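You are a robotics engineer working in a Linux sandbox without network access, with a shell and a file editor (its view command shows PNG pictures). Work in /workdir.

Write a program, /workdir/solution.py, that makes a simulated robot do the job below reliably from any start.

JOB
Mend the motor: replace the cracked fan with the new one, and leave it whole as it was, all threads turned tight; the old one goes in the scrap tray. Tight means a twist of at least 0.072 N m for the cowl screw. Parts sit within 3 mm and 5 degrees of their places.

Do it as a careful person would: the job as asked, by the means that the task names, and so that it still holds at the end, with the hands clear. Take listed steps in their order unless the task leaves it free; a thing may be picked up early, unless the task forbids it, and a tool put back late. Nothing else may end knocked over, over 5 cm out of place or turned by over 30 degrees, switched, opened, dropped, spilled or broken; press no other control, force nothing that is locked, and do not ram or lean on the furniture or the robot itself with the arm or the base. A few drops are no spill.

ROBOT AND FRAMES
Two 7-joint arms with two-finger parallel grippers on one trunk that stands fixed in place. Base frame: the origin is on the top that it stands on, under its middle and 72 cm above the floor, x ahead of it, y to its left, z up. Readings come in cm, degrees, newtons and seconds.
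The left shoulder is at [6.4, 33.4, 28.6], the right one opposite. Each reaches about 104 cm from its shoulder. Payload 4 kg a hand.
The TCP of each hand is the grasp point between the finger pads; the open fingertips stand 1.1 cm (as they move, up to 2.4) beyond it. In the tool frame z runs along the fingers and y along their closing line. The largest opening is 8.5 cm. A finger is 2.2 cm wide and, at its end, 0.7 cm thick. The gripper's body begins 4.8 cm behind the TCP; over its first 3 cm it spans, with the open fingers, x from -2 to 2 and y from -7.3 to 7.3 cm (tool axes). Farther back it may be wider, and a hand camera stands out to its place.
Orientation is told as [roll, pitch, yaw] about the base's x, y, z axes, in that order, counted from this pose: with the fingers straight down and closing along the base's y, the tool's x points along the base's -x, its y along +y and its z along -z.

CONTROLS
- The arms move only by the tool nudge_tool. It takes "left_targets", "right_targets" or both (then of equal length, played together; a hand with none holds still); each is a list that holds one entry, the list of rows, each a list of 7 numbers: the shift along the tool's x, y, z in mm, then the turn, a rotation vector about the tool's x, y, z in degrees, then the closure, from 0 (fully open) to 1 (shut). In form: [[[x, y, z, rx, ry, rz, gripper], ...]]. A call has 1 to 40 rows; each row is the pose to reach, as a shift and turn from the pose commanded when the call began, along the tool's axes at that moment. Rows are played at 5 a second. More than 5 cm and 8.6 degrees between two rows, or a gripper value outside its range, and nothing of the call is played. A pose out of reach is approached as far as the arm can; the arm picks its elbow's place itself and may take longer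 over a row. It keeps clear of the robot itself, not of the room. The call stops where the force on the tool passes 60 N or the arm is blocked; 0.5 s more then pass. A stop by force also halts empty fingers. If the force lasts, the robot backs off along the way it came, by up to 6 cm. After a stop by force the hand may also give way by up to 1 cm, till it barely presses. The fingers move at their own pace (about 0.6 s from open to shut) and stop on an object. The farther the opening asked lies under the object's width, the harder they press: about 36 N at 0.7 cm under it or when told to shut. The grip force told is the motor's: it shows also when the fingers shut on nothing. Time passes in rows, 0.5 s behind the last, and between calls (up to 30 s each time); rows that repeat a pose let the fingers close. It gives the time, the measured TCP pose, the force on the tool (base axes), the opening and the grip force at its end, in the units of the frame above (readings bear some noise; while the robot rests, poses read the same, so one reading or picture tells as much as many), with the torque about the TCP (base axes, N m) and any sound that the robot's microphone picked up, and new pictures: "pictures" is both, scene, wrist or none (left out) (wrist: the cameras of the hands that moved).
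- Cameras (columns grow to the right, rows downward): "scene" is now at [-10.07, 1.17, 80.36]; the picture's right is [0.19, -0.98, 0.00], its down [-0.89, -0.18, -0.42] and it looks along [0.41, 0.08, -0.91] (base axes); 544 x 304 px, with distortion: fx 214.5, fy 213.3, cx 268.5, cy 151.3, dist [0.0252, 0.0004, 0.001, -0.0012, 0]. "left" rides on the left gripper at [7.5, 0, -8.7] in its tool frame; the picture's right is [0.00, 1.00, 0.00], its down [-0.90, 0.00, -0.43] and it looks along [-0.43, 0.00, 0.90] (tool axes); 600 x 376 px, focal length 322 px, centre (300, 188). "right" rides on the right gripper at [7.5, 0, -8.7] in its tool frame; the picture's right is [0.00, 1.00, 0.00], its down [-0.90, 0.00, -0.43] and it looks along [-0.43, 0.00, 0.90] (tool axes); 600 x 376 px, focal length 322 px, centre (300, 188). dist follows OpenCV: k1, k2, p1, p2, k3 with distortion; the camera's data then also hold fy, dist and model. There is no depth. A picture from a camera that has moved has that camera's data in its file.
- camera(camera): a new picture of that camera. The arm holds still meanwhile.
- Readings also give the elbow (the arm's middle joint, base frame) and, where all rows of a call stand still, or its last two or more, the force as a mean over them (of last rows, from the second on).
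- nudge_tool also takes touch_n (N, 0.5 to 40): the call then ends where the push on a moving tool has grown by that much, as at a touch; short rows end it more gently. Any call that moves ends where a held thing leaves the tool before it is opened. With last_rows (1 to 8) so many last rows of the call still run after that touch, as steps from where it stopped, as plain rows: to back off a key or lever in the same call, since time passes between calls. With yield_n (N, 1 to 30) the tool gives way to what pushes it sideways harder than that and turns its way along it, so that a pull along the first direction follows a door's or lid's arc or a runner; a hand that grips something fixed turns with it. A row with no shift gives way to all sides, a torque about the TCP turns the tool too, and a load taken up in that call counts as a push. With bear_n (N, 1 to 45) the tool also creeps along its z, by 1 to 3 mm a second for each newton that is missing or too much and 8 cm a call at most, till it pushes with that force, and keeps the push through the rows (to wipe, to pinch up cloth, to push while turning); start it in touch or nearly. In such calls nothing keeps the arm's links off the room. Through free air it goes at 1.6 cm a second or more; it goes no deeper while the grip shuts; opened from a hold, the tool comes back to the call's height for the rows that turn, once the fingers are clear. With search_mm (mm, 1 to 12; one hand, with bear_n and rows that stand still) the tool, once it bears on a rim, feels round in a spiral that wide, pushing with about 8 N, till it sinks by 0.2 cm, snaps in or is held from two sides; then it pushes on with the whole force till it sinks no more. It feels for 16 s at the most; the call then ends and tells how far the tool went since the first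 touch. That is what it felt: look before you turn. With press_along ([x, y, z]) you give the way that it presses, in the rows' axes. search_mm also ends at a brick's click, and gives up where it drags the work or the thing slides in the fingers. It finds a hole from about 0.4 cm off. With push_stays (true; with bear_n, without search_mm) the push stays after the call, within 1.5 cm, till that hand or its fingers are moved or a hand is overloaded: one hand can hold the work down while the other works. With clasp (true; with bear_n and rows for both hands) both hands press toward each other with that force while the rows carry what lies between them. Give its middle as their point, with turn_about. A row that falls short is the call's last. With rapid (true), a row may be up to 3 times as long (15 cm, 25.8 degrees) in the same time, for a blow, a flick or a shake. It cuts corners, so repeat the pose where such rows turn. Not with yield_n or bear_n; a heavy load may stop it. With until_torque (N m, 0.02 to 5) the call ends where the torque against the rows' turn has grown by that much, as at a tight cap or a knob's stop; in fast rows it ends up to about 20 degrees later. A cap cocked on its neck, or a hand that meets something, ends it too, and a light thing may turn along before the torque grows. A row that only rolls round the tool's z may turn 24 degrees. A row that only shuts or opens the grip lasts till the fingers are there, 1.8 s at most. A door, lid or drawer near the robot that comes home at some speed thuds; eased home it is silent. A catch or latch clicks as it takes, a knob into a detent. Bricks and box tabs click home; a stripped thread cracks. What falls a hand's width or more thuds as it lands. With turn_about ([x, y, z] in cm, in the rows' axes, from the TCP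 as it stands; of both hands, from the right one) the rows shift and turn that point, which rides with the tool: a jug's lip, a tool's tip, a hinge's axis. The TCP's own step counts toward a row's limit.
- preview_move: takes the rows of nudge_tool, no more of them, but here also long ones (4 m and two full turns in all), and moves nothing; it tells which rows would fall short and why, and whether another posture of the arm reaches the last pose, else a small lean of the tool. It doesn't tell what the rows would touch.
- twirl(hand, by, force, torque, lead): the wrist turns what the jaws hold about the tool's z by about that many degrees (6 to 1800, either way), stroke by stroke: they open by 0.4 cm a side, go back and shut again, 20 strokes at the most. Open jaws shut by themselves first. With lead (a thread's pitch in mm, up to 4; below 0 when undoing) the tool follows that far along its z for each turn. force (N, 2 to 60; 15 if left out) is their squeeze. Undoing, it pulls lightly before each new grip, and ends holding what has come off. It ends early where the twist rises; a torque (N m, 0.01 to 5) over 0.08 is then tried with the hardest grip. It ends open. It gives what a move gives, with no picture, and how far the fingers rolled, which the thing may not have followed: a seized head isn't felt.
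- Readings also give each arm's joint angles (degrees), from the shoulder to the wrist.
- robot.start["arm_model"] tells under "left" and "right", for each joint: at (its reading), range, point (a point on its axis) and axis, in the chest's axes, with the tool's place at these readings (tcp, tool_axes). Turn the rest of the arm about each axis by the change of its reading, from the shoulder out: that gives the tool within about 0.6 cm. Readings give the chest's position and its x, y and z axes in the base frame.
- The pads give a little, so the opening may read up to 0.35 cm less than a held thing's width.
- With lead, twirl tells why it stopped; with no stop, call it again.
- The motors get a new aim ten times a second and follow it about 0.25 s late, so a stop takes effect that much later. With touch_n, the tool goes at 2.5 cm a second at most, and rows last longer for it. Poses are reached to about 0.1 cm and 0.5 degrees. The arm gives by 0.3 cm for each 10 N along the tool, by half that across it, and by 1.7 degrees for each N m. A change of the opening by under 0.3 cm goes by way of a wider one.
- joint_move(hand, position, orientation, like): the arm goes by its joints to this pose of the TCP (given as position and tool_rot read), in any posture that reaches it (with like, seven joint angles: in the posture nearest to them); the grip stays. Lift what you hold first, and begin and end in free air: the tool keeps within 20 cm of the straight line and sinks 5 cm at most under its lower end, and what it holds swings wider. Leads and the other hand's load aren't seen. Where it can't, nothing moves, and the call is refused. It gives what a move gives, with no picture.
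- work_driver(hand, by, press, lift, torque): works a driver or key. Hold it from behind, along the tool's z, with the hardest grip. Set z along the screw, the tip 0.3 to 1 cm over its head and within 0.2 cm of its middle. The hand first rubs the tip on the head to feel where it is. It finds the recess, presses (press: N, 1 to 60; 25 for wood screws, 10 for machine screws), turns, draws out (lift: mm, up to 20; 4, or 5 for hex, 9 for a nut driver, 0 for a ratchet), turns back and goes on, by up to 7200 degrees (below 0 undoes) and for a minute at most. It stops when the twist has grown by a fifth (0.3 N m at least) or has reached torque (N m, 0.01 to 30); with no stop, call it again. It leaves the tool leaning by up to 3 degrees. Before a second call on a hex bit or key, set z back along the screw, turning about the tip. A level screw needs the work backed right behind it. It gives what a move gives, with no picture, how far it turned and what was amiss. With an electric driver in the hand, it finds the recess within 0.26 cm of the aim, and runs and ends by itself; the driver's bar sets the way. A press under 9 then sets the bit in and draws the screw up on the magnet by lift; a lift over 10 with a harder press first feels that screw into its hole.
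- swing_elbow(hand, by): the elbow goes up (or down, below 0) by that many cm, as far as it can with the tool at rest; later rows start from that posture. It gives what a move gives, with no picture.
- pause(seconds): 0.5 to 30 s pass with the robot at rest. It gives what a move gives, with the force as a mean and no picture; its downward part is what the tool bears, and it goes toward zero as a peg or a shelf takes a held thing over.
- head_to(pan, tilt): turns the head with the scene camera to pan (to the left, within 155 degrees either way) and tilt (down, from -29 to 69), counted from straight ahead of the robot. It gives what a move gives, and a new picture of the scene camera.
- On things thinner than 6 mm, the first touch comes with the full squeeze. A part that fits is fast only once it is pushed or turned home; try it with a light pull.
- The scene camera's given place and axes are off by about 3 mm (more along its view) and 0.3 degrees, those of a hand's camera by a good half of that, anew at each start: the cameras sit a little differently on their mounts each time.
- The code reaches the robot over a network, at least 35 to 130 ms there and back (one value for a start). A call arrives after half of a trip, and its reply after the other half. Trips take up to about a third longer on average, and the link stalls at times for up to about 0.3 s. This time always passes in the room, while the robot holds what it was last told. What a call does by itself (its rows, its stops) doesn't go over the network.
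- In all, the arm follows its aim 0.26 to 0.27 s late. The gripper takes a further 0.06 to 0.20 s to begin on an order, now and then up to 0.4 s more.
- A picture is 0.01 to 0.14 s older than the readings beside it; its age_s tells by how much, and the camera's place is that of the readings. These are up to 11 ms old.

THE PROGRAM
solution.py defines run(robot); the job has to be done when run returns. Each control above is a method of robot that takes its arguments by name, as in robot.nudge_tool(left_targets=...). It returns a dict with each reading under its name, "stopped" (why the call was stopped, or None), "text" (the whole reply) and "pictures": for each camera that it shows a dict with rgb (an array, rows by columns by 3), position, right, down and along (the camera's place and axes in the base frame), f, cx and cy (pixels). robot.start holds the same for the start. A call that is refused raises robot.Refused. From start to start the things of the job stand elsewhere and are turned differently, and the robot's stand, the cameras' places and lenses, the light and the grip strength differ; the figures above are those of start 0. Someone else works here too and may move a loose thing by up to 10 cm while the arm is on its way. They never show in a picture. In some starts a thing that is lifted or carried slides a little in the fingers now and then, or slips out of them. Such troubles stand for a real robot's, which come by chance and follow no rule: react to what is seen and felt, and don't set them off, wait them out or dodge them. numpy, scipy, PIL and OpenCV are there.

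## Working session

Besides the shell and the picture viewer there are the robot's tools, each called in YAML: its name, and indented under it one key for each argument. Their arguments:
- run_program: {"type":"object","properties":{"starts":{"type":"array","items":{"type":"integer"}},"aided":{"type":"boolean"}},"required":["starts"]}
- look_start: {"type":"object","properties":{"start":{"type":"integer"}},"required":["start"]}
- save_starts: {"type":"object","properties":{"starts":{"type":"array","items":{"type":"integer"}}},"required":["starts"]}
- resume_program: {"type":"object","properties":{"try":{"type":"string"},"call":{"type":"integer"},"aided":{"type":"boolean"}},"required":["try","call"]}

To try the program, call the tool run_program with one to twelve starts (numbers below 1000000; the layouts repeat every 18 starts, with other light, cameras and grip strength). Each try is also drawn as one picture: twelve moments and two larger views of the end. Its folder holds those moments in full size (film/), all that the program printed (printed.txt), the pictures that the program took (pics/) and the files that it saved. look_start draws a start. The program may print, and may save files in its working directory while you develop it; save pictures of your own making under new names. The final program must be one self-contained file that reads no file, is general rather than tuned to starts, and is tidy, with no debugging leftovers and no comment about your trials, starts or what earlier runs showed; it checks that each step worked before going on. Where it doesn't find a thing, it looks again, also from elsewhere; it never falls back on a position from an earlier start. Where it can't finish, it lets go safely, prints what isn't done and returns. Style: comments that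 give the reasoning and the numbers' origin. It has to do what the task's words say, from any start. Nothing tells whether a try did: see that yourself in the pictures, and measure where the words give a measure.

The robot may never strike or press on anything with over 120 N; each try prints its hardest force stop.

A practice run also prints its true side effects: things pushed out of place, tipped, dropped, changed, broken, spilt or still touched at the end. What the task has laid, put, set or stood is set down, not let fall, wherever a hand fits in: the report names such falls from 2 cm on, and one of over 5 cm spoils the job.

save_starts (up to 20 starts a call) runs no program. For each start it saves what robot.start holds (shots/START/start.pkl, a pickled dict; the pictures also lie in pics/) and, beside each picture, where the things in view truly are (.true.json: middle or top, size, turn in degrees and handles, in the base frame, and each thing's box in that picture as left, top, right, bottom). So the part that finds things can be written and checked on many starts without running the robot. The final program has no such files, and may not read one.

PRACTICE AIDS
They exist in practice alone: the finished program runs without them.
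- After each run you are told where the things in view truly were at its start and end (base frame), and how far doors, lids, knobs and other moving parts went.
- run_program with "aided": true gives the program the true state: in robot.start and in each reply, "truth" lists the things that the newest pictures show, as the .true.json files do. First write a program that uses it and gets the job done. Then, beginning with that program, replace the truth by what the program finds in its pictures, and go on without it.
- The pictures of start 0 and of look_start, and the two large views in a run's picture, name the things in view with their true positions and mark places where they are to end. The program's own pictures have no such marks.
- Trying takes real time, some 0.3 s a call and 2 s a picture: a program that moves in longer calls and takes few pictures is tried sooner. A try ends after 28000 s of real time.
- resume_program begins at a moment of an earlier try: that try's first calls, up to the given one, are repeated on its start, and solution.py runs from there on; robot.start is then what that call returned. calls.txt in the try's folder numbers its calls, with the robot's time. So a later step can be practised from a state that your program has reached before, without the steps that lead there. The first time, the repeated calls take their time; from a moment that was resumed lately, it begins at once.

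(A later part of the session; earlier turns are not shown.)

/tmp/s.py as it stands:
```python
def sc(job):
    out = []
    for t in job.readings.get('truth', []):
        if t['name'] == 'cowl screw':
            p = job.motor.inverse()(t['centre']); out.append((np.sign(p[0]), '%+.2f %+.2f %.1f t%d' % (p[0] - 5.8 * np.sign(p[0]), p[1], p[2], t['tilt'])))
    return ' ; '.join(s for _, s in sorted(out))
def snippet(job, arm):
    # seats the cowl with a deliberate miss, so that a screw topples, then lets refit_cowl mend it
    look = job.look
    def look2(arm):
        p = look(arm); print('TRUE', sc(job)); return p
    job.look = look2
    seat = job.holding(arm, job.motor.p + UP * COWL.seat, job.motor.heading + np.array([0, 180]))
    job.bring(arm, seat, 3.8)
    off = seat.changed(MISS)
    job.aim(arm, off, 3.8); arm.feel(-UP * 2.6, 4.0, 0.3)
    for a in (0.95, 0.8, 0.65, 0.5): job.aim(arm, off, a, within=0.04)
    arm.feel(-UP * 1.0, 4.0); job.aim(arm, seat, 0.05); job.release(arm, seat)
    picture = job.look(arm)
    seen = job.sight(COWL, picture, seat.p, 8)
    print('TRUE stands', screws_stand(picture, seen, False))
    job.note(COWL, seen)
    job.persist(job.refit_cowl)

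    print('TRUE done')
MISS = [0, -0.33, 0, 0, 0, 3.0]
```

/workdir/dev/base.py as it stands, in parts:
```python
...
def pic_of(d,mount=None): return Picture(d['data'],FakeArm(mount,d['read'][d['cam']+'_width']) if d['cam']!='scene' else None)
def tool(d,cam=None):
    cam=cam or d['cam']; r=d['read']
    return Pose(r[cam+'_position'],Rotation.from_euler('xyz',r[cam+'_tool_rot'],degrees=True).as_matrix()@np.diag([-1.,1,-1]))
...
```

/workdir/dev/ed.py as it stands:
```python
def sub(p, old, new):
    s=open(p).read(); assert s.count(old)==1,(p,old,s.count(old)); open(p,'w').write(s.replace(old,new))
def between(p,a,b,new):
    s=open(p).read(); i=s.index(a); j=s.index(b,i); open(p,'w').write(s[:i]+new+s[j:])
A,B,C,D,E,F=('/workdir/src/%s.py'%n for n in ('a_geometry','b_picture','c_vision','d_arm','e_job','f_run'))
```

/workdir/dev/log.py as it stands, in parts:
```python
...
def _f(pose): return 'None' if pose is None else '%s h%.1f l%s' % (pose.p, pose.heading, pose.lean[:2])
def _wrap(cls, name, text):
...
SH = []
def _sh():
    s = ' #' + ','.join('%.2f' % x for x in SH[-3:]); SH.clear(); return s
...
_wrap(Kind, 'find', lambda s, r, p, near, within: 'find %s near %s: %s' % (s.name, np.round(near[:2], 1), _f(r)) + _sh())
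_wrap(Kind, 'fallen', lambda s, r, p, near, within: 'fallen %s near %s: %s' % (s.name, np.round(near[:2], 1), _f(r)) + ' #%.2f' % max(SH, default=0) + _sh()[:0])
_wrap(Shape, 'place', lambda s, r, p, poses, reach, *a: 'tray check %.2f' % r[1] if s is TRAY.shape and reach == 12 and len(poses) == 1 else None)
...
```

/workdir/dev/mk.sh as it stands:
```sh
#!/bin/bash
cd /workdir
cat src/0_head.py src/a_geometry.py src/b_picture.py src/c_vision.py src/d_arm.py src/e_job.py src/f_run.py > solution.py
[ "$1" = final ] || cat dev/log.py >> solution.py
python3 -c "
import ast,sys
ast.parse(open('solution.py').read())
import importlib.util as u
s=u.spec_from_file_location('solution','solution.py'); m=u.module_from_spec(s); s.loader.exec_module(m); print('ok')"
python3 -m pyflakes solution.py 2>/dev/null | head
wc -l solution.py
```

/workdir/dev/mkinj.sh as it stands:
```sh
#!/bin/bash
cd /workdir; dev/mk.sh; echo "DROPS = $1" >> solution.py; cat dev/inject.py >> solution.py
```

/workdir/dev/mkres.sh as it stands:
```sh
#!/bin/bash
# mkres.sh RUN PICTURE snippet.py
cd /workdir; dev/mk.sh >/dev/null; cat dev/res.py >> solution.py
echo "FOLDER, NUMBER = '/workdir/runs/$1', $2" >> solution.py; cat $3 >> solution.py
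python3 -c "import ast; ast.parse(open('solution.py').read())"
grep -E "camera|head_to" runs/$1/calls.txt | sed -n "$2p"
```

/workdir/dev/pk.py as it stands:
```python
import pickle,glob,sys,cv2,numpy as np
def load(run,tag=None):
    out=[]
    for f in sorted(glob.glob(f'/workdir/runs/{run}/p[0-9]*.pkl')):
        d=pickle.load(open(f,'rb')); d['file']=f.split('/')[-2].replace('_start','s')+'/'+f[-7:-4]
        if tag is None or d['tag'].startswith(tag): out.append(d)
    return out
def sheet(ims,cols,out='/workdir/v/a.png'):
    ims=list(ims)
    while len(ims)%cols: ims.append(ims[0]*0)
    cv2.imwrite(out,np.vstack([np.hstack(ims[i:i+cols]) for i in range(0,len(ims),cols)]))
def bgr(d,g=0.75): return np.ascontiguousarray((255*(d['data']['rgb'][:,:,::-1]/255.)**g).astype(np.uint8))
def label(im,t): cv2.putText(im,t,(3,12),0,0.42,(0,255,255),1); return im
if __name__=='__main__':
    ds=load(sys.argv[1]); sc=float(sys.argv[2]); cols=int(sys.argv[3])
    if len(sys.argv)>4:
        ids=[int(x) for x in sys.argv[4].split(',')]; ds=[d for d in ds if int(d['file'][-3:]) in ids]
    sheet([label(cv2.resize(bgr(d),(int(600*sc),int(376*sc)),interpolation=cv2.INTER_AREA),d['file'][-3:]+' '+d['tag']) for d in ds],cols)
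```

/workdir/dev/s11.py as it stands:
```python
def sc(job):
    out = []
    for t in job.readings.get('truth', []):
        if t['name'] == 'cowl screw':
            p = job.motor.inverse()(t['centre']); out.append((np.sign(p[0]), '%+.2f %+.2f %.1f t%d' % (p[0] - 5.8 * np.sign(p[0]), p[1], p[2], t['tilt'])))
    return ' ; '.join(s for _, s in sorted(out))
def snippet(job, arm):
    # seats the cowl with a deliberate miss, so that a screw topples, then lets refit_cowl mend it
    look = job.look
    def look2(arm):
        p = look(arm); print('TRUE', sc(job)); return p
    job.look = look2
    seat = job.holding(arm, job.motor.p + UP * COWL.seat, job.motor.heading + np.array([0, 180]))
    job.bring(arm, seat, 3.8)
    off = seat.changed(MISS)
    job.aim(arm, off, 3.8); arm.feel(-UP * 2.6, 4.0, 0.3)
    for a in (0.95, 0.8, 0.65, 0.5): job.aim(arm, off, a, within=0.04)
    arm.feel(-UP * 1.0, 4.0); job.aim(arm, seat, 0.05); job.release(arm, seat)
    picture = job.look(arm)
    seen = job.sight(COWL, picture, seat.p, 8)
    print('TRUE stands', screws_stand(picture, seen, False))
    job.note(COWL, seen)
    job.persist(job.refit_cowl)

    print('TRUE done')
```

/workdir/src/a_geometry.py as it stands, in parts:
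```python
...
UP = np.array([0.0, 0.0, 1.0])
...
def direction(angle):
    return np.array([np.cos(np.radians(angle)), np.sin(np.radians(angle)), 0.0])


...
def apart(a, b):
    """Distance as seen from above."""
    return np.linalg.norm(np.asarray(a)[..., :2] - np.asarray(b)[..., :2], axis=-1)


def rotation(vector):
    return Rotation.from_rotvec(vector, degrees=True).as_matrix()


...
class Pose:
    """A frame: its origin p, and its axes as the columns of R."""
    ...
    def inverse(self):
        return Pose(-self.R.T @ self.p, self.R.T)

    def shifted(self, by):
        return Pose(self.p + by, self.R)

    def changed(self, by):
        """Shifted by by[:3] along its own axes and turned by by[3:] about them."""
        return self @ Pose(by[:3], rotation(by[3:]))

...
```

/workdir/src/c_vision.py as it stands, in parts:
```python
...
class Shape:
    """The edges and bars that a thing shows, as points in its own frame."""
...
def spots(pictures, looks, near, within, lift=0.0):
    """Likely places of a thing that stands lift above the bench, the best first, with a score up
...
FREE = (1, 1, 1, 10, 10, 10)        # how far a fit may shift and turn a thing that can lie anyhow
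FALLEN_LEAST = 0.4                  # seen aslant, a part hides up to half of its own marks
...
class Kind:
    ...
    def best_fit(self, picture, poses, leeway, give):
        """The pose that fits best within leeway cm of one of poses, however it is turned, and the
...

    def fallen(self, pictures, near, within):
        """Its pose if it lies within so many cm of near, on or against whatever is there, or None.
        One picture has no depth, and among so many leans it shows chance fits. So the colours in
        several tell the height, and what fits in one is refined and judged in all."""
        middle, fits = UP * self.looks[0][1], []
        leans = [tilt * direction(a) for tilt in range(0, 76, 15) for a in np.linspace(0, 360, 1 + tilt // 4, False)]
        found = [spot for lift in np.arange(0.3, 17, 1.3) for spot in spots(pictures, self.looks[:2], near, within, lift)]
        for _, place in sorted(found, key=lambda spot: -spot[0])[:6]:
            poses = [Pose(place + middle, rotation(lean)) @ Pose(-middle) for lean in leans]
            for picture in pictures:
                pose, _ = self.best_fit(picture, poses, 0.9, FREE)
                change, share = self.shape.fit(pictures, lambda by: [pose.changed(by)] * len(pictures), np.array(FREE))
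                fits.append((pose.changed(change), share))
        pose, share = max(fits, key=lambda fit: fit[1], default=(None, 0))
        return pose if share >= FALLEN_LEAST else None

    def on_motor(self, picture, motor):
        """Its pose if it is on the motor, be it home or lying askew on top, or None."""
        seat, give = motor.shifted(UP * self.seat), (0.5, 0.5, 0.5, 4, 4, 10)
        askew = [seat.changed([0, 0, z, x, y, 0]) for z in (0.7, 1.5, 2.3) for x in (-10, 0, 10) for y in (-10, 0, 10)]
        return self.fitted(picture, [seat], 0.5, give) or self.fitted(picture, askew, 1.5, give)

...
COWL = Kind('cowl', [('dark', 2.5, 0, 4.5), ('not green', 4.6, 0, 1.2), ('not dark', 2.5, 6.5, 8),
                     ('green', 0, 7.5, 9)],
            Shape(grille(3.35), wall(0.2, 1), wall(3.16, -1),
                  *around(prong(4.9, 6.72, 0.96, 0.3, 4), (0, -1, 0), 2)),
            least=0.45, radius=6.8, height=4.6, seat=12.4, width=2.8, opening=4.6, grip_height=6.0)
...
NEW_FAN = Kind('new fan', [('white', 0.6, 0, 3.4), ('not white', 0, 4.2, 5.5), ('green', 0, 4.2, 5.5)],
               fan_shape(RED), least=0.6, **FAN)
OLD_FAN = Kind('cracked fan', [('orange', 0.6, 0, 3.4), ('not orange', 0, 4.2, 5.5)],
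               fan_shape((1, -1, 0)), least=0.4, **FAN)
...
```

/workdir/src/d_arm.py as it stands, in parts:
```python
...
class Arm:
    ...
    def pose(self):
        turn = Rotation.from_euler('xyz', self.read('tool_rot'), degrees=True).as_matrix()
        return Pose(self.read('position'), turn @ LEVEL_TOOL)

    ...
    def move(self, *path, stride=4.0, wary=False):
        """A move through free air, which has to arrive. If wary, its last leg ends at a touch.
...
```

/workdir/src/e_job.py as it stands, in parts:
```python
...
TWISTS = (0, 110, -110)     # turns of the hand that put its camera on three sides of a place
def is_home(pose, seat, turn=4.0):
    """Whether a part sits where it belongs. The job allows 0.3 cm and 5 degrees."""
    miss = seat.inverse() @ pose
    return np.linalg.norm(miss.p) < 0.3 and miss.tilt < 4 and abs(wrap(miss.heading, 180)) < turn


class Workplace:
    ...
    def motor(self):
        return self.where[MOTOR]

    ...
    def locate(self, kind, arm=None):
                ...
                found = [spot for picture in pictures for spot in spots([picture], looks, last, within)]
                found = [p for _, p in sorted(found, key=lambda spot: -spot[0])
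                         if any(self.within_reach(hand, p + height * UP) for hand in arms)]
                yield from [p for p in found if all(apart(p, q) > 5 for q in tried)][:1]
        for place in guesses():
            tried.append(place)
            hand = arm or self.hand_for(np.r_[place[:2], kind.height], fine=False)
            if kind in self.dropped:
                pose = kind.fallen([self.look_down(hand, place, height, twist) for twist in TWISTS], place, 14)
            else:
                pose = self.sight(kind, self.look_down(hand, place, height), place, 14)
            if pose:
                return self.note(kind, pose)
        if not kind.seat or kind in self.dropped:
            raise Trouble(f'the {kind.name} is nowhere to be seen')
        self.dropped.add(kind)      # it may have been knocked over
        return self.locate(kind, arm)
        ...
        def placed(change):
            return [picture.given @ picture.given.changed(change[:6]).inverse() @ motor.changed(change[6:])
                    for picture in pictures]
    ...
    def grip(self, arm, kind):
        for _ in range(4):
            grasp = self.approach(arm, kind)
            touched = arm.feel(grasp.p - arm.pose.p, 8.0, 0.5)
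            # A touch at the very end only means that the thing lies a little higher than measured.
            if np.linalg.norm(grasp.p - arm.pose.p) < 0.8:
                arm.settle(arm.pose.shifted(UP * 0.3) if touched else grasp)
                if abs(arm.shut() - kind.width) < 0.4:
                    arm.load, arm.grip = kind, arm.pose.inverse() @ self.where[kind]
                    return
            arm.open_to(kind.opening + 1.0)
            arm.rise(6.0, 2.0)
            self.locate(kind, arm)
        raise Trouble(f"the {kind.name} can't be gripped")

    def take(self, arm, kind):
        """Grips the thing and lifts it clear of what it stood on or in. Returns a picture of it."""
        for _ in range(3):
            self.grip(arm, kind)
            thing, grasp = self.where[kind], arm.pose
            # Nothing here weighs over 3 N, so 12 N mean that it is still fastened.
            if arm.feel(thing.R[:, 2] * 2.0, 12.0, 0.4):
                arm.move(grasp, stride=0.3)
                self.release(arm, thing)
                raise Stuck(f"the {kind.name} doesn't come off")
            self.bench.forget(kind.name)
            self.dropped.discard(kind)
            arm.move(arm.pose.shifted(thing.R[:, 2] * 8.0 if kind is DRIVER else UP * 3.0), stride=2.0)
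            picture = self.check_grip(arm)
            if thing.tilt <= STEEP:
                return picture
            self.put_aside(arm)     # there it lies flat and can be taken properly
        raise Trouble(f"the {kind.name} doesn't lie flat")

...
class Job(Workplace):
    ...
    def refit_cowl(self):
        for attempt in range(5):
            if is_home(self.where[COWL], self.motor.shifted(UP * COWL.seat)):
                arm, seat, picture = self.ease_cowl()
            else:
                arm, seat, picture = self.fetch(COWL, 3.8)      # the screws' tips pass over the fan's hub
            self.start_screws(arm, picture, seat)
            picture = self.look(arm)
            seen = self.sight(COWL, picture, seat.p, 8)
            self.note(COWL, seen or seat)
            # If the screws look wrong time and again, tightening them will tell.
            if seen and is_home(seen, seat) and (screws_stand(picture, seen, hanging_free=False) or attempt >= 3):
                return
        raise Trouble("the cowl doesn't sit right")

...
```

resume_program:
  try: "024_start26"
  call: 82
  aided: true

```text
start 26: the program ran to its end; ended at 227 s after 54 calls; force stops 0; side effects: none; picture: runs/049_start26/film.png
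truly, at the start (base frame, cm): new fan middle [34.0, -2.7, 1.1], turned -106.0 degrees; fan cowl middle [44.5, 19.1, 14.7], turned 45.0 degrees; cowl screw middle [40.4, 15.0, 12.5], turned 45.0 degrees; cowl screw middle [48.6, 23.2, 12.5], turned 45.0 degrees; cracked fan middle [44.5, 19.1, 14.0], turned 45.0 degrees; scrap tray top [21.0, 23.5, 0.4], turned -60.0 degrees; electric cross screwdriver middle [58.6, 43.2, 15.9], turned 45.0 degrees; way bar (green end pushed in: it drives in; red: o middle [58.3, 43.5, 10.8], slid to -0.5 (shut -0.5, open 0.5); scrap tray middle [21.0, 23.5, 2.0], turned 30.0 degrees; leaflet middle [22.0, 57.2, 13.3], turned 46.0 degrees; electric cross screwdriver shaft middle [58.7, 43.2, 5.5], turned to -0.0 degrees (shut 0.0, open 360.0)
truly, at the end (base frame, cm): new fan middle [34.0, -2.7, 1.1], turned -106.0 degrees; fan cowl middle [44.6, 19.1, 14.7], turned 45.0 degrees; cowl screw middle [40.5, 15.0, 13.0], turned 79.0 degrees; cowl screw middle [48.6, 23.2, 13.0], turned -171.0 degrees; cracked fan middle [44.5, 19.1, 14.0], turned 45.0 degrees; scrap tray top [21.0, 23.5, 0.4], turned -60.0 degrees; electric cross screwdriver middle [58.5, 42.9, 15.9], turned 45.0 degrees; scrap tray middle [21.0, 23.5, 2.0], turned 30.0 degrees; electric cross screwdriver shaft middle [58.7, 43.1, 5.5], turned to 8521.3 degrees (shut 0.0, open 360.0)
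truly, parts that move: way bar (green end pushed in: it drives in; red: o slides from -5 (shut) to 5 (open) mm: -5 at the start, -5 to -5 on the way, -5 at the end; electric cross screwdriver shaft turns from 0 (shut) to 360 (open) degrees: -0 at the start, -0 to 8521.3 on the way, 8521.3 at the end
TRUE -0.18 +0.17 16.2 t0 ; -0.19 +0.19 16.2 t0
TRUE -0.04 +0.03 13.0 t0 ; -0.04 +0.05 13.0 t0
TRUE stands True
TRUE -0.04 +0.03 13.0 t0 ; -0.04 +0.05 13.0 t0
TRUE -0.04 +0.03 13.0 t0 ; -0.04 +0.05 13.0 t0
TRUE +0.03 -0.04 13.0 t0 ; -0.04 +0.05 13.0 t0
TRUE done
```

```bash
cd /workdir; cat > dev/p.py <<'EOF'
from ed import *
sub(E, '''            if is_home(self.where[COWL], self.motor.shifted(UP * COWL.seat)):
''', '''            cowl = self.motor.shifted(UP * COWL.seat).inverse() @ self.where[COWL]
            if np.linalg.norm(cowl.p) < 1.0 and cowl.tilt < 10:
''')
sub(E, '''            self.dropped.discard(kind)
            arm.move(arm.pose.shifted(thing''', '''            arm.move(arm.pose.shifted(thing''')
sub(E, '''                    arm.load, arm.grip = kind, arm.pose.inverse() @ self.where[kind]
                    return
''', '''                    arm.load, arm.grip = kind, arm.pose.inverse() @ self.where[kind]
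                    return self.dropped.discard(kind)
''')
EOF
python3 dev/p.py
sed -i 's/job.aim(arm, seat, 0.05); //' dev/s11.py
cp dev/s11.py /tmp/s.py; echo "MISS = [0, -0.3, 0, 0, 0, 2.6]" >> /tmp/s.py; dev/mkres.sh 024_start26 19 /tmp/s.py
```

```text
82 171.9 s camera
```

resume_program:
  try: "024_start26"
  call: 82
  aided: true

```text
start 26: the program ran to its end; ended at 224 s after 53 calls; force stops 0; side effects: none; picture: runs/050_start26/film.png
truly, at the start (base frame, cm): new fan middle [34.0, -2.7, 1.1], turned -106.0 degrees; fan cowl middle [44.5, 19.1, 14.7], turned 45.0 degrees; cowl screw middle [40.4, 15.0, 12.5], turned 45.0 degrees; cowl screw middle [48.6, 23.2, 12.5], turned 45.0 degrees; cracked fan middle [44.5, 19.1, 14.0], turned 45.0 degrees; scrap tray top [21.0, 23.5, 0.4], turned -60.0 degrees; electric cross screwdriver middle [58.6, 43.2, 15.9], turned 45.0 degrees; way bar (green end pushed in: it drives in; red: o middle [58.3, 43.5, 10.8], slid to -0.5 (shut -0.5, open 0.5); scrap tray middle [21.0, 23.5, 2.0], turned 30.0 degrees; leaflet middle [22.0, 57.2, 13.3], turned 46.0 degrees; electric cross screwdriver shaft middle [58.7, 43.2, 5.5], turned to -0.0 degrees (shut 0.0, open 360.0)
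truly, at the end (base frame, cm): new fan middle [34.0, -2.7, 1.1], turned -106.0 degrees; fan cowl middle [44.5, 19.1, 14.7], turned 45.0 degrees; cowl screw middle [40.4, 15.0, 13.0], turned 83.0 degrees; cowl screw middle [48.6, 23.2, 13.0], turned 172.0 degrees; cracked fan middle [44.5, 19.1, 14.0], turned 45.0 degrees; scrap tray top [21.0, 23.5, 0.4], turned -60.0 degrees; electric cross screwdriver middle [58.5, 42.9, 15.9], turned 45.0 degrees; scrap tray middle [21.0, 23.5, 2.0], turned 30.0 degrees; electric cross screwdriver shaft middle [58.7, 43.1, 5.5], turned to 8521.3 degrees (shut 0.0, open 360.0)
truly, parts that move: way bar (green end pushed in: it drives in; red: o slides from -5 (shut) to 5 (open) mm: -5 at the start, -5 to -5 on the way, -5 at the end; electric cross screwdriver shaft turns from 0 (shut) to 360 (open) degrees: -0 at the start, -0 to 8521.3 on the way, 8521.3 at the end
TRUE -0.11 +0.10 16.2 t1 ; -0.11 +0.12 16.3 t1
TRUE -0.04 +0.03 13.0 t0 ; -0.04 +0.05 13.0 t0
TRUE stands True
TRUE -0.04 +0.03 13.0 t0 ; -0.04 +0.05 13.0 t0
TRUE -0.04 +0.03 13.0 t0 ; -0.04 +0.05 13.0 t0
TRUE -0.04 +0.03 13.0 t0 ; -0.04 +0.05 13.0 t0
TRUE done
```

```bash
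cd /workdir; cut -c1-170 runs/050_start26/log.txt | head -24; cd dev; cat t19.py; python3 t19.py 044_start210 45,46,47,48,49
```

```text
101 171s l check_grip<restore [44.6 19.  23.4] q [  7  19 -16  98   6  63  19]
    held cowl: [ 0.11 -0.02 -0.  ] h-0.1 l[0.61 0.43] #0.60
102 175s l look2<check_grip<bring<snippet [44.5 19.1 22. ] q [  8  20 -16 101   6  60  19]
TRUE -0.11 +0.10 16.2 t1 ; -0.11 +0.12 16.3 t1
    held cowl: [-0.05  0.03 -0.01] h-0.3 l[ 0.72 -0.47] #0.66
    stop: stopped in row 4 (left hand): the force on the tool changed by as much as was asked; the c [44.71 19.06 18.65] [ 1.1  0.  -0.5]
103 198s l look2<snippet [44.8 18.8 24.7] q [  7  18 -16  98   4  64  18]
TRUE -0.04 +0.03 13.0 t0 ; -0.04 +0.05 13.0 t0
    on_motor cowl: [ 0.02  0.04 12.32] h0.5 l[ 1.3  -0.59] #0.59
    screws stand True
TRUE stands True
== refit_cowl
104 200s l look2<approach<grip<ease_cowl<refit_cowl<snippet [44.4 19.2 23.3] q [  7  19 -16  99   6  63  19]
TRUE -0.04 +0.03 13.0 t0 ; -0.04 +0.05 13.0 t0
    on_motor cowl: [ 0.11  0.05 12.39] h0.4 l[ 1.33 -0.62] #0.63
    shut 2.79
    stop: stopped in row 9 (left hand): the force on the tool changed by as much as was asked; the c [44.57 19.14 18.88] [-0.8  0.1 -1.4]
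105 214s l look2<check_grip<ease_cowl<refit_cowl<snippet [44.6 19.1 18.9] q [  8  22 -16 103   7  55  18]
TRUE -0.04 +0.03 13.0 t0 ; -0.04 +0.05 13.0 t0
    held cowl: [ 0.06  0.06 -0.02] h-0.0 l[ 1.51 -0.45] #0.72
    screws offset [-0.03 -0.03 -0.  ]
    stop: stopped in row 6 (left hand): the force on the tool changed by as much as was asked; the c [44.5  19.15 18.44] [-0.7  0.6  0.3]
106 224s l look2<refit_cowl<snippet [44.3 19.2 24.6] q [  6  17 -17  99   4  63  21]
TRUE -0.04 +0.03 13.0 t0 ; -0.04 +0.05 13.0 t0
from base import *
run=sys.argv[1]; ids=[int(x) for x in sys.argv[2].split(',')]; ims=[]
for d in load(run):
    if int(d['file'][-3:]) not in ids: continue
    pic=pic_of(d,d['mount']); m=Pose(*d['where']['motor'])
    if d['load']: g=COWL.held(pic,tool(d),Pose(*d['grip'])); c=tool(d)@g; top=.75
    else: c=COWL.on_motor(pic,m) if apart(tool(d).p,m.p)<5 else COWL.find(pic,d['where']['cowl'][0],3); top=1.3
    P=sorted([pic.project(c([s*5.8,0,top])) for s in (1,-1)],key=lambda p:p[0])
    for p in P: ims.append(zoom(d,p[0],p[1],40,40,4.5,[((0,0,255),p)]))
sheet(ims,8)
```

View /workdir/v/a.png

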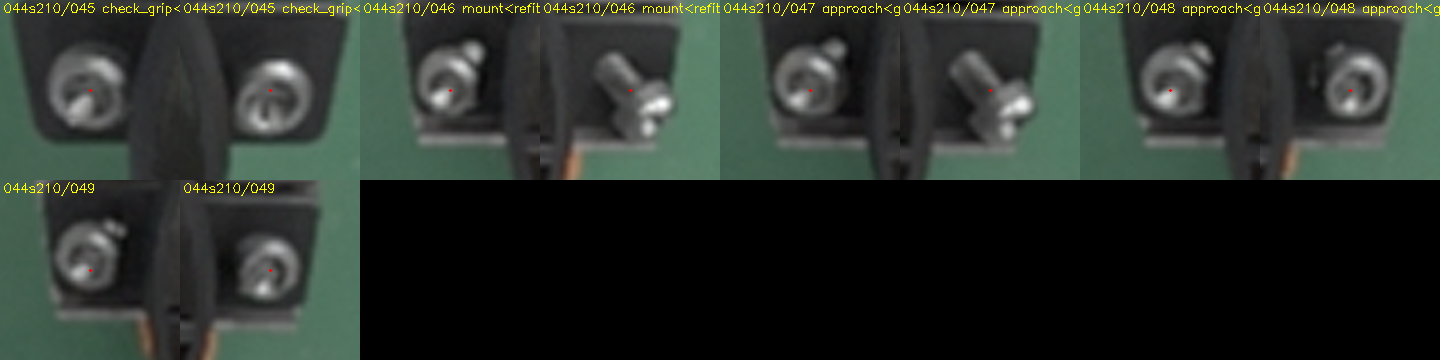

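```bash
cd /workdir/dev; cat > t28.py <<'EOF'
from base import *
for d in load(sys.argv[1]):
    if int(d['file'][-3:]) < int(sys.argv[2]): continue
    m=Pose(*d['where']['motor'])
    print(d['file'],d['tag'][:30],[(m.inverse()(t['centre']).round(2),t.get('tilt')) for t in (d['truth'] or []) if t['name'] in('cowl screw','fan cowl')])
EOF
python3 t28.py 044_start210 43
```

```text
044s210/043 approach<grip<take<mount<refit [(array([27.34,  6.68, 21.9 ]), 2), (array([33.07,  5.33, 19.6 ]), 2), (array([21.69,  8.24, 19.8 ]), 2)]
044s210/044 check_grip<take<mount<refit_co [(array([27.41,  6.75, 27.  ]), 2), (array([33.07,  5.33, 24.6 ]), 2), (array([21.76,  8.17, 25.  ]), 2)]
044s210/045 check_grip<bring<mount<refit_c [(array([-0.1 ,  0.06, 18.5 ]), 1), (array([-5.9 ,  0.06, 16.3 ]), 1), (array([ 5.7 ,  0.05, 16.4 ]), 1)]
044s210/046 mount<refit_cowl [(array([-0.03, -0.01, 14.7 ]), 0), (array([-6.04,  0.2 , 12.9 ]), 45), (array([ 5.77, -0.02, 13.  ]), 0)]
044s210/047 approach<grip<take<mount<refit [(array([-0.03, -0.01, 14.7 ]), 0), (array([-6.04,  0.2 , 12.9 ]), 45), (array([ 5.77, -0.02, 13.  ]), 0)]
044s210/048 approach<grip<take<mount<refit [(array([ 0.04,  0.06, 14.7 ]), 0), (array([-5.83, -0.01, 13.  ]), 0), (array([ 5.77, -0.02, 13.  ]), 0)]
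044s210/049  [(array([-0.1 ,  0.06, 14.7 ]), 0), (array([-5.83, -0.01, 13.  ]), 0), (array([ 5.77, -0.02, 13.  ]), 0)]
044s210/050  [(array([-0.1 ,  0.06, 14.7 ]), 0), (array([-5.83, -0.01, 13.  ]), 0), (array([ 5.77, -0.02, 13.  ]), 0)]
```

```bash
cd /workdir/dev; cat > t29.py <<'EOF'
from base import *
import time
KINDS={k.name:k for k in (COWL,NEW_FAN,OLD_FAN)}
_fit=Shape.fit; J=[]
def fit(s,pictures,placed,spread,shift=0):
    r=_fit(s,pictures,placed,spread,shift)
    if len(pictures)>1: J.append((r[1],placed(r[0])[0]))
    return r
Shape.fit=fit
def test(run,ids,name):
    ds=[d for d in load(run) if int(d['file'][-3:]) in ids]
    kind=KINDS[name]; pics=[pic_of(d,d['mount']) for d in ds]; near=tool(ds[0]).p*[1,1,0]
    t=time.process_time(); J.clear(); pose=kind.fallen(pics,near,14)
    n={'cowl':'fan cowl'}.get(name,name); T=ds[-1]['T'].get(n)
    J.sort(key=lambda j:-j[0])
    print(run,ids,name,'true',T and (T['centre'],T.get('tilt')),'%.0fs'%(time.process_time()-t))
    for s,p in J[:4]: print('     %.2f'%s,p([0,0,kind.height/2]).round(1),round(p.tilt))
if __name__=='__main__':
    test('044_start203',[27,28,29],'new fan')
    test('044_start203',[30,31,32],'new fan')
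    test('044_start203',[35,36,37],'new fan')
    test('044_start206',[30,31],'new fan')
    test('044_start206',[33,34],'new fan')
    test('044_start200',[23,24],'cracked fan')
EOF
python3 t29.py; python3 pk.py 044_start203 0.8 3 27,28,29
```

```text
044_start203 [27, 28, 29] new fan true ([26.4, 43.6, 15.6], 41) 40s
     0.21 [28.6 42.4 13.1] 58
     0.21 [31.4 39.6 10.4] 63
     0.18 [28.9 42.2 13.7] 75
     0.17 [28.9 41.3 11.7] 62
044_start203 [30, 31, 32] new fan true ([26.4, 43.6, 15.6], 41) 40s
     0.29 [30.1 41.2  8.7] 73
     0.25 [30.1 41.4  8.6] 57
     0.20 [30.1 42.5  9. ] 45
     0.19 [29.2 39.9 13.1] 45
044_start203 [35, 36, 37] new fan true ([26.4, 43.6, 15.6], 41) 28s
     0.25 [33.8  6.   3.8] 32
     0.22 [34.1  5.6  4.6] 60
     0.20 [33.6  5.8  3.8] 31
     0.20 [33.3  5.9  2.2] 28
044_start206 [30, 31] new fan true ([139.0, -57.0, -70.9], 0) 17s
     0.31 [36.7 24.4  3.4] 63
     0.30 [38.5 24.3  7.3] 58
     0.29 [37.3 24.5  4.8] 63
     0.29 [37.3 24.4  4.9] 62
044_start206 [33, 34] new fan true ([139.0, -57.0, -70.9], 0) 16s
     0.30 [39.2 24.6  9.9] 57
     0.30 [34.3 24.4  1.1] 60
     0.28 [34.2 24.4  0.8] 60
     0.27 [35.5 24.4  3.3] 59
044_start200 [23, 24] cracked fan true ([34.7, 27.7, 1.1], 180) 17s
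     0.34 [34.9 27.5  3. ] 10
     0.33 [34.9 27.5  3. ] 10
     0.33 [34.9 27.5  3. ] 10
     0.21 [35.3 26.9  2.9] 50
```

View /workdir/v/a.png

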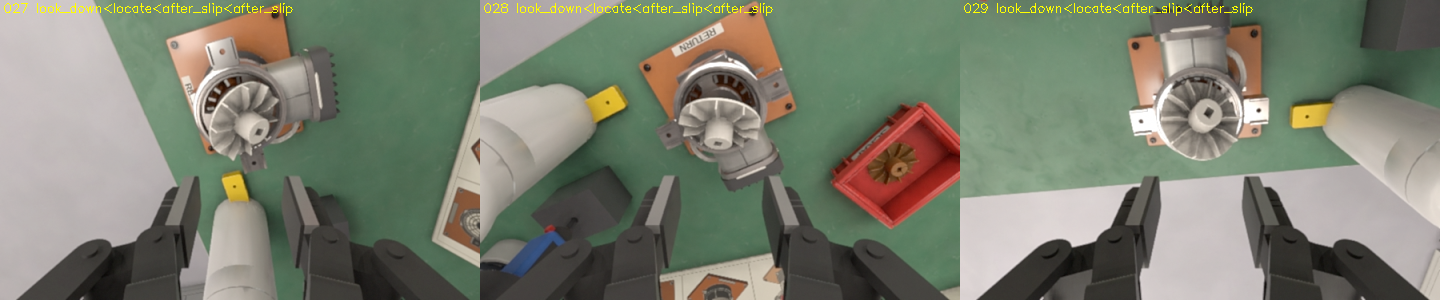

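```bash
cd /workdir; cat > dev/p.py <<'EOF'
from ed import *
between(C, "    def fallen(", "    def on_motor(", '''    def fallen(self, pictures, near, motor):
        """Its pose if it lies within 14 cm of near, on or against whatever is there, or None.
        One picture has no depth, and among so many leans it shows chance fits. So the colours in
        several tell the height, and what fits in one is refined and judged in all."""
        middle, fits = UP * self.looks[0][1], []
        leans = [tilt * direction(a) for tilt in range(0, 76, 15) for a in np.linspace(0, 360, 1 + tilt // 4, False)]
        found = [spot for lift in np.arange(0.3, 17, 1.3) for spot in spots(pictures, self.looks[:2], near, 14, lift)]
        places = [(place, 0.9) for _, place in sorted(found, key=lambda spot: -spot[0])[:5]]
        if apart(near, motor.p) < 10:       # colours tell little against the motor's top
            places += [(motor.p + UP * (self.seat + z), 1.8) for z in (0.3, 2.0)]
        for place, leeway in places:
            poses = [Pose(place + middle, rotation(lean)) @ Pose(-middle) for lean in leans]
            for picture in pictures:
                pose, _ = self.best_fit(picture, poses, leeway, FREE)
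                change, share = self.shape.fit(pictures, lambda by: [pose.changed(by)] * len(pictures), np.array(FREE))
                fits.append((pose.changed(change), share))
        pose, share = max(fits, key=lambda fit: fit[1], default=(None, 0))
        return pose if share >= FALLEN_LEAST else None

''')
sub(E, "for twist in TWISTS], place, 14)", "for twist in TWISTS], place, self.motor)")
sub('/workdir/dev/t29.py', "kind.fallen(pics,near,14)", "kind.fallen(pics,near,Pose(*ds[0]['where']['motor']))")
EOF
python3 dev/p.py; cd dev; python3 t29.py
```

```text
044_start203 [27, 28, 29] new fan true ([26.4, 43.6, 15.6], 41) 81s
     0.68 [26.4 43.6 15.7] 39
     0.67 [26.4 43.6 15.6] 39
     0.67 [26.4 43.6 15.6] 39
     0.67 [26.4 43.6 15.6] 39
044_start203 [30, 31, 32] new fan true ([26.4, 43.6, 15.6], 41) 76s
     0.72 [26.5 43.5 15.6] 40
     0.72 [26.5 43.5 15.6] 40
     0.71 [26.5 43.5 15.6] 40
     0.71 [26.5 43.5 15.6] 40
044_start203 [35, 36, 37] new fan true ([26.4, 43.6, 15.6], 41) 21s
     0.25 [33.8  6.   3.8] 32
     0.22 [34.1  5.6  4.6] 60
     0.20 [33.6  5.8  3.8] 31
     0.20 [33.3  5.9  2.2] 28
044_start206 [30, 31] new fan true ([139.0, -57.0, -70.9], 0) 48s
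     0.33 [45.6 17.7 13.4] 79
     0.31 [36.7 24.4  3.4] 63
     0.30 [38.5 24.3  7.3] 58
     0.29 [37.3 24.5  4.8] 63
044_start206 [33, 34] new fan true ([139.0, -57.0, -70.9], 0) 44s
     0.30 [39.2 24.6  9.9] 57
     0.28 [34.2 24.4  0.8] 60
     0.27 [45.6 17.9 15.6] 13
     0.27 [35.5 24.4  3.3] 59
044_start200 [23, 24] cracked fan true ([34.7, 27.7, 1.1], 180) 48s
     0.34 [34.9 27.5  3. ] 10
     0.33 [34.9 27.5  3. ] 10
     0.33 [34.9 27.5  3. ] 10
     0.21 [44.8 19.3 12.8] 77
```

```bash
cd /workdir; cat > dev/p.py <<'EOF'
from ed import *
between(C, "    def fallen(", "    def on_motor(", '''    def fallen(self, pictures, near, motor):
        """Its pose if it lies within 14 cm of near, on or against whatever is there, or None.
        One picture has no depth, and among so many leans it shows chance fits. So the colours in
        several tell the height, and what fits in one is refined and judged in all."""
        middle = UP * self.looks[0][1]
        leans = [tilt * direction(a) for tilt in range(0, 76, 15) for a in np.linspace(0, 360, 1 + tilt // 4, False)]
        found = [spot for lift in np.arange(0.3, 17, 1.3) for spot in spots(pictures, self.looks[:2], near, 14, lift)]
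        places = [(place, 0.9) for _, place in sorted(found, key=lambda spot: -spot[0])[:5]]
        if apart(near, motor.p) < 10:       # colours tell little against the motor's top
            places += [(motor.p + UP * (self.seat + z), 1.8) for z in (0.3, 2.0)]
        best, most = None, FALLEN_LEAST
        for place, leeway in places:
            poses = [Pose(place + middle, rotation(lean)) @ Pose(-middle) for lean in leans]
            for picture in pictures:
                pose, _ = self.best_fit(picture, poses, leeway, FREE)
                change, share = self.shape.fit(pictures, lambda by: [pose.changed(by)] * len(pictures), np.array(FREE))
                if share > most:
                    best, most = pose.changed(change), share
            if most > self.least + 0.1:
                break
        return best

''')
sub('/workdir/dev/log.py', '''_wrap(Kind, 'fallen', lambda s, r, p, near, within: 'fallen %s near %s: %s' % (s.name, np.round(near[:2], 1), _f(r)) + ' #%.2f' % max(SH, default=0) + _sh()[:0])''',
'''JS = []
_wrap(Shape, 'fit', lambda s, r, pictures, *a: JS.append(r[1]) if len(pictures) == 3 else None)
_wrap(Kind, 'fallen', lambda s, r, p, near, m: 'fallen %s near %s: %s' % (s.name, np.round(near[:2], 1), _f(r)) + ' #%.2f' % max(JS, default=0) + _sh()[:0] + str(JS.clear())[:0])''')
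EOF
python3 dev/p.py; dev/mkinj.sh "{'cracked fan': 2, 'new fan': 1, 'cowl': 1}"
```

```text
ok
1654 solution.py
```

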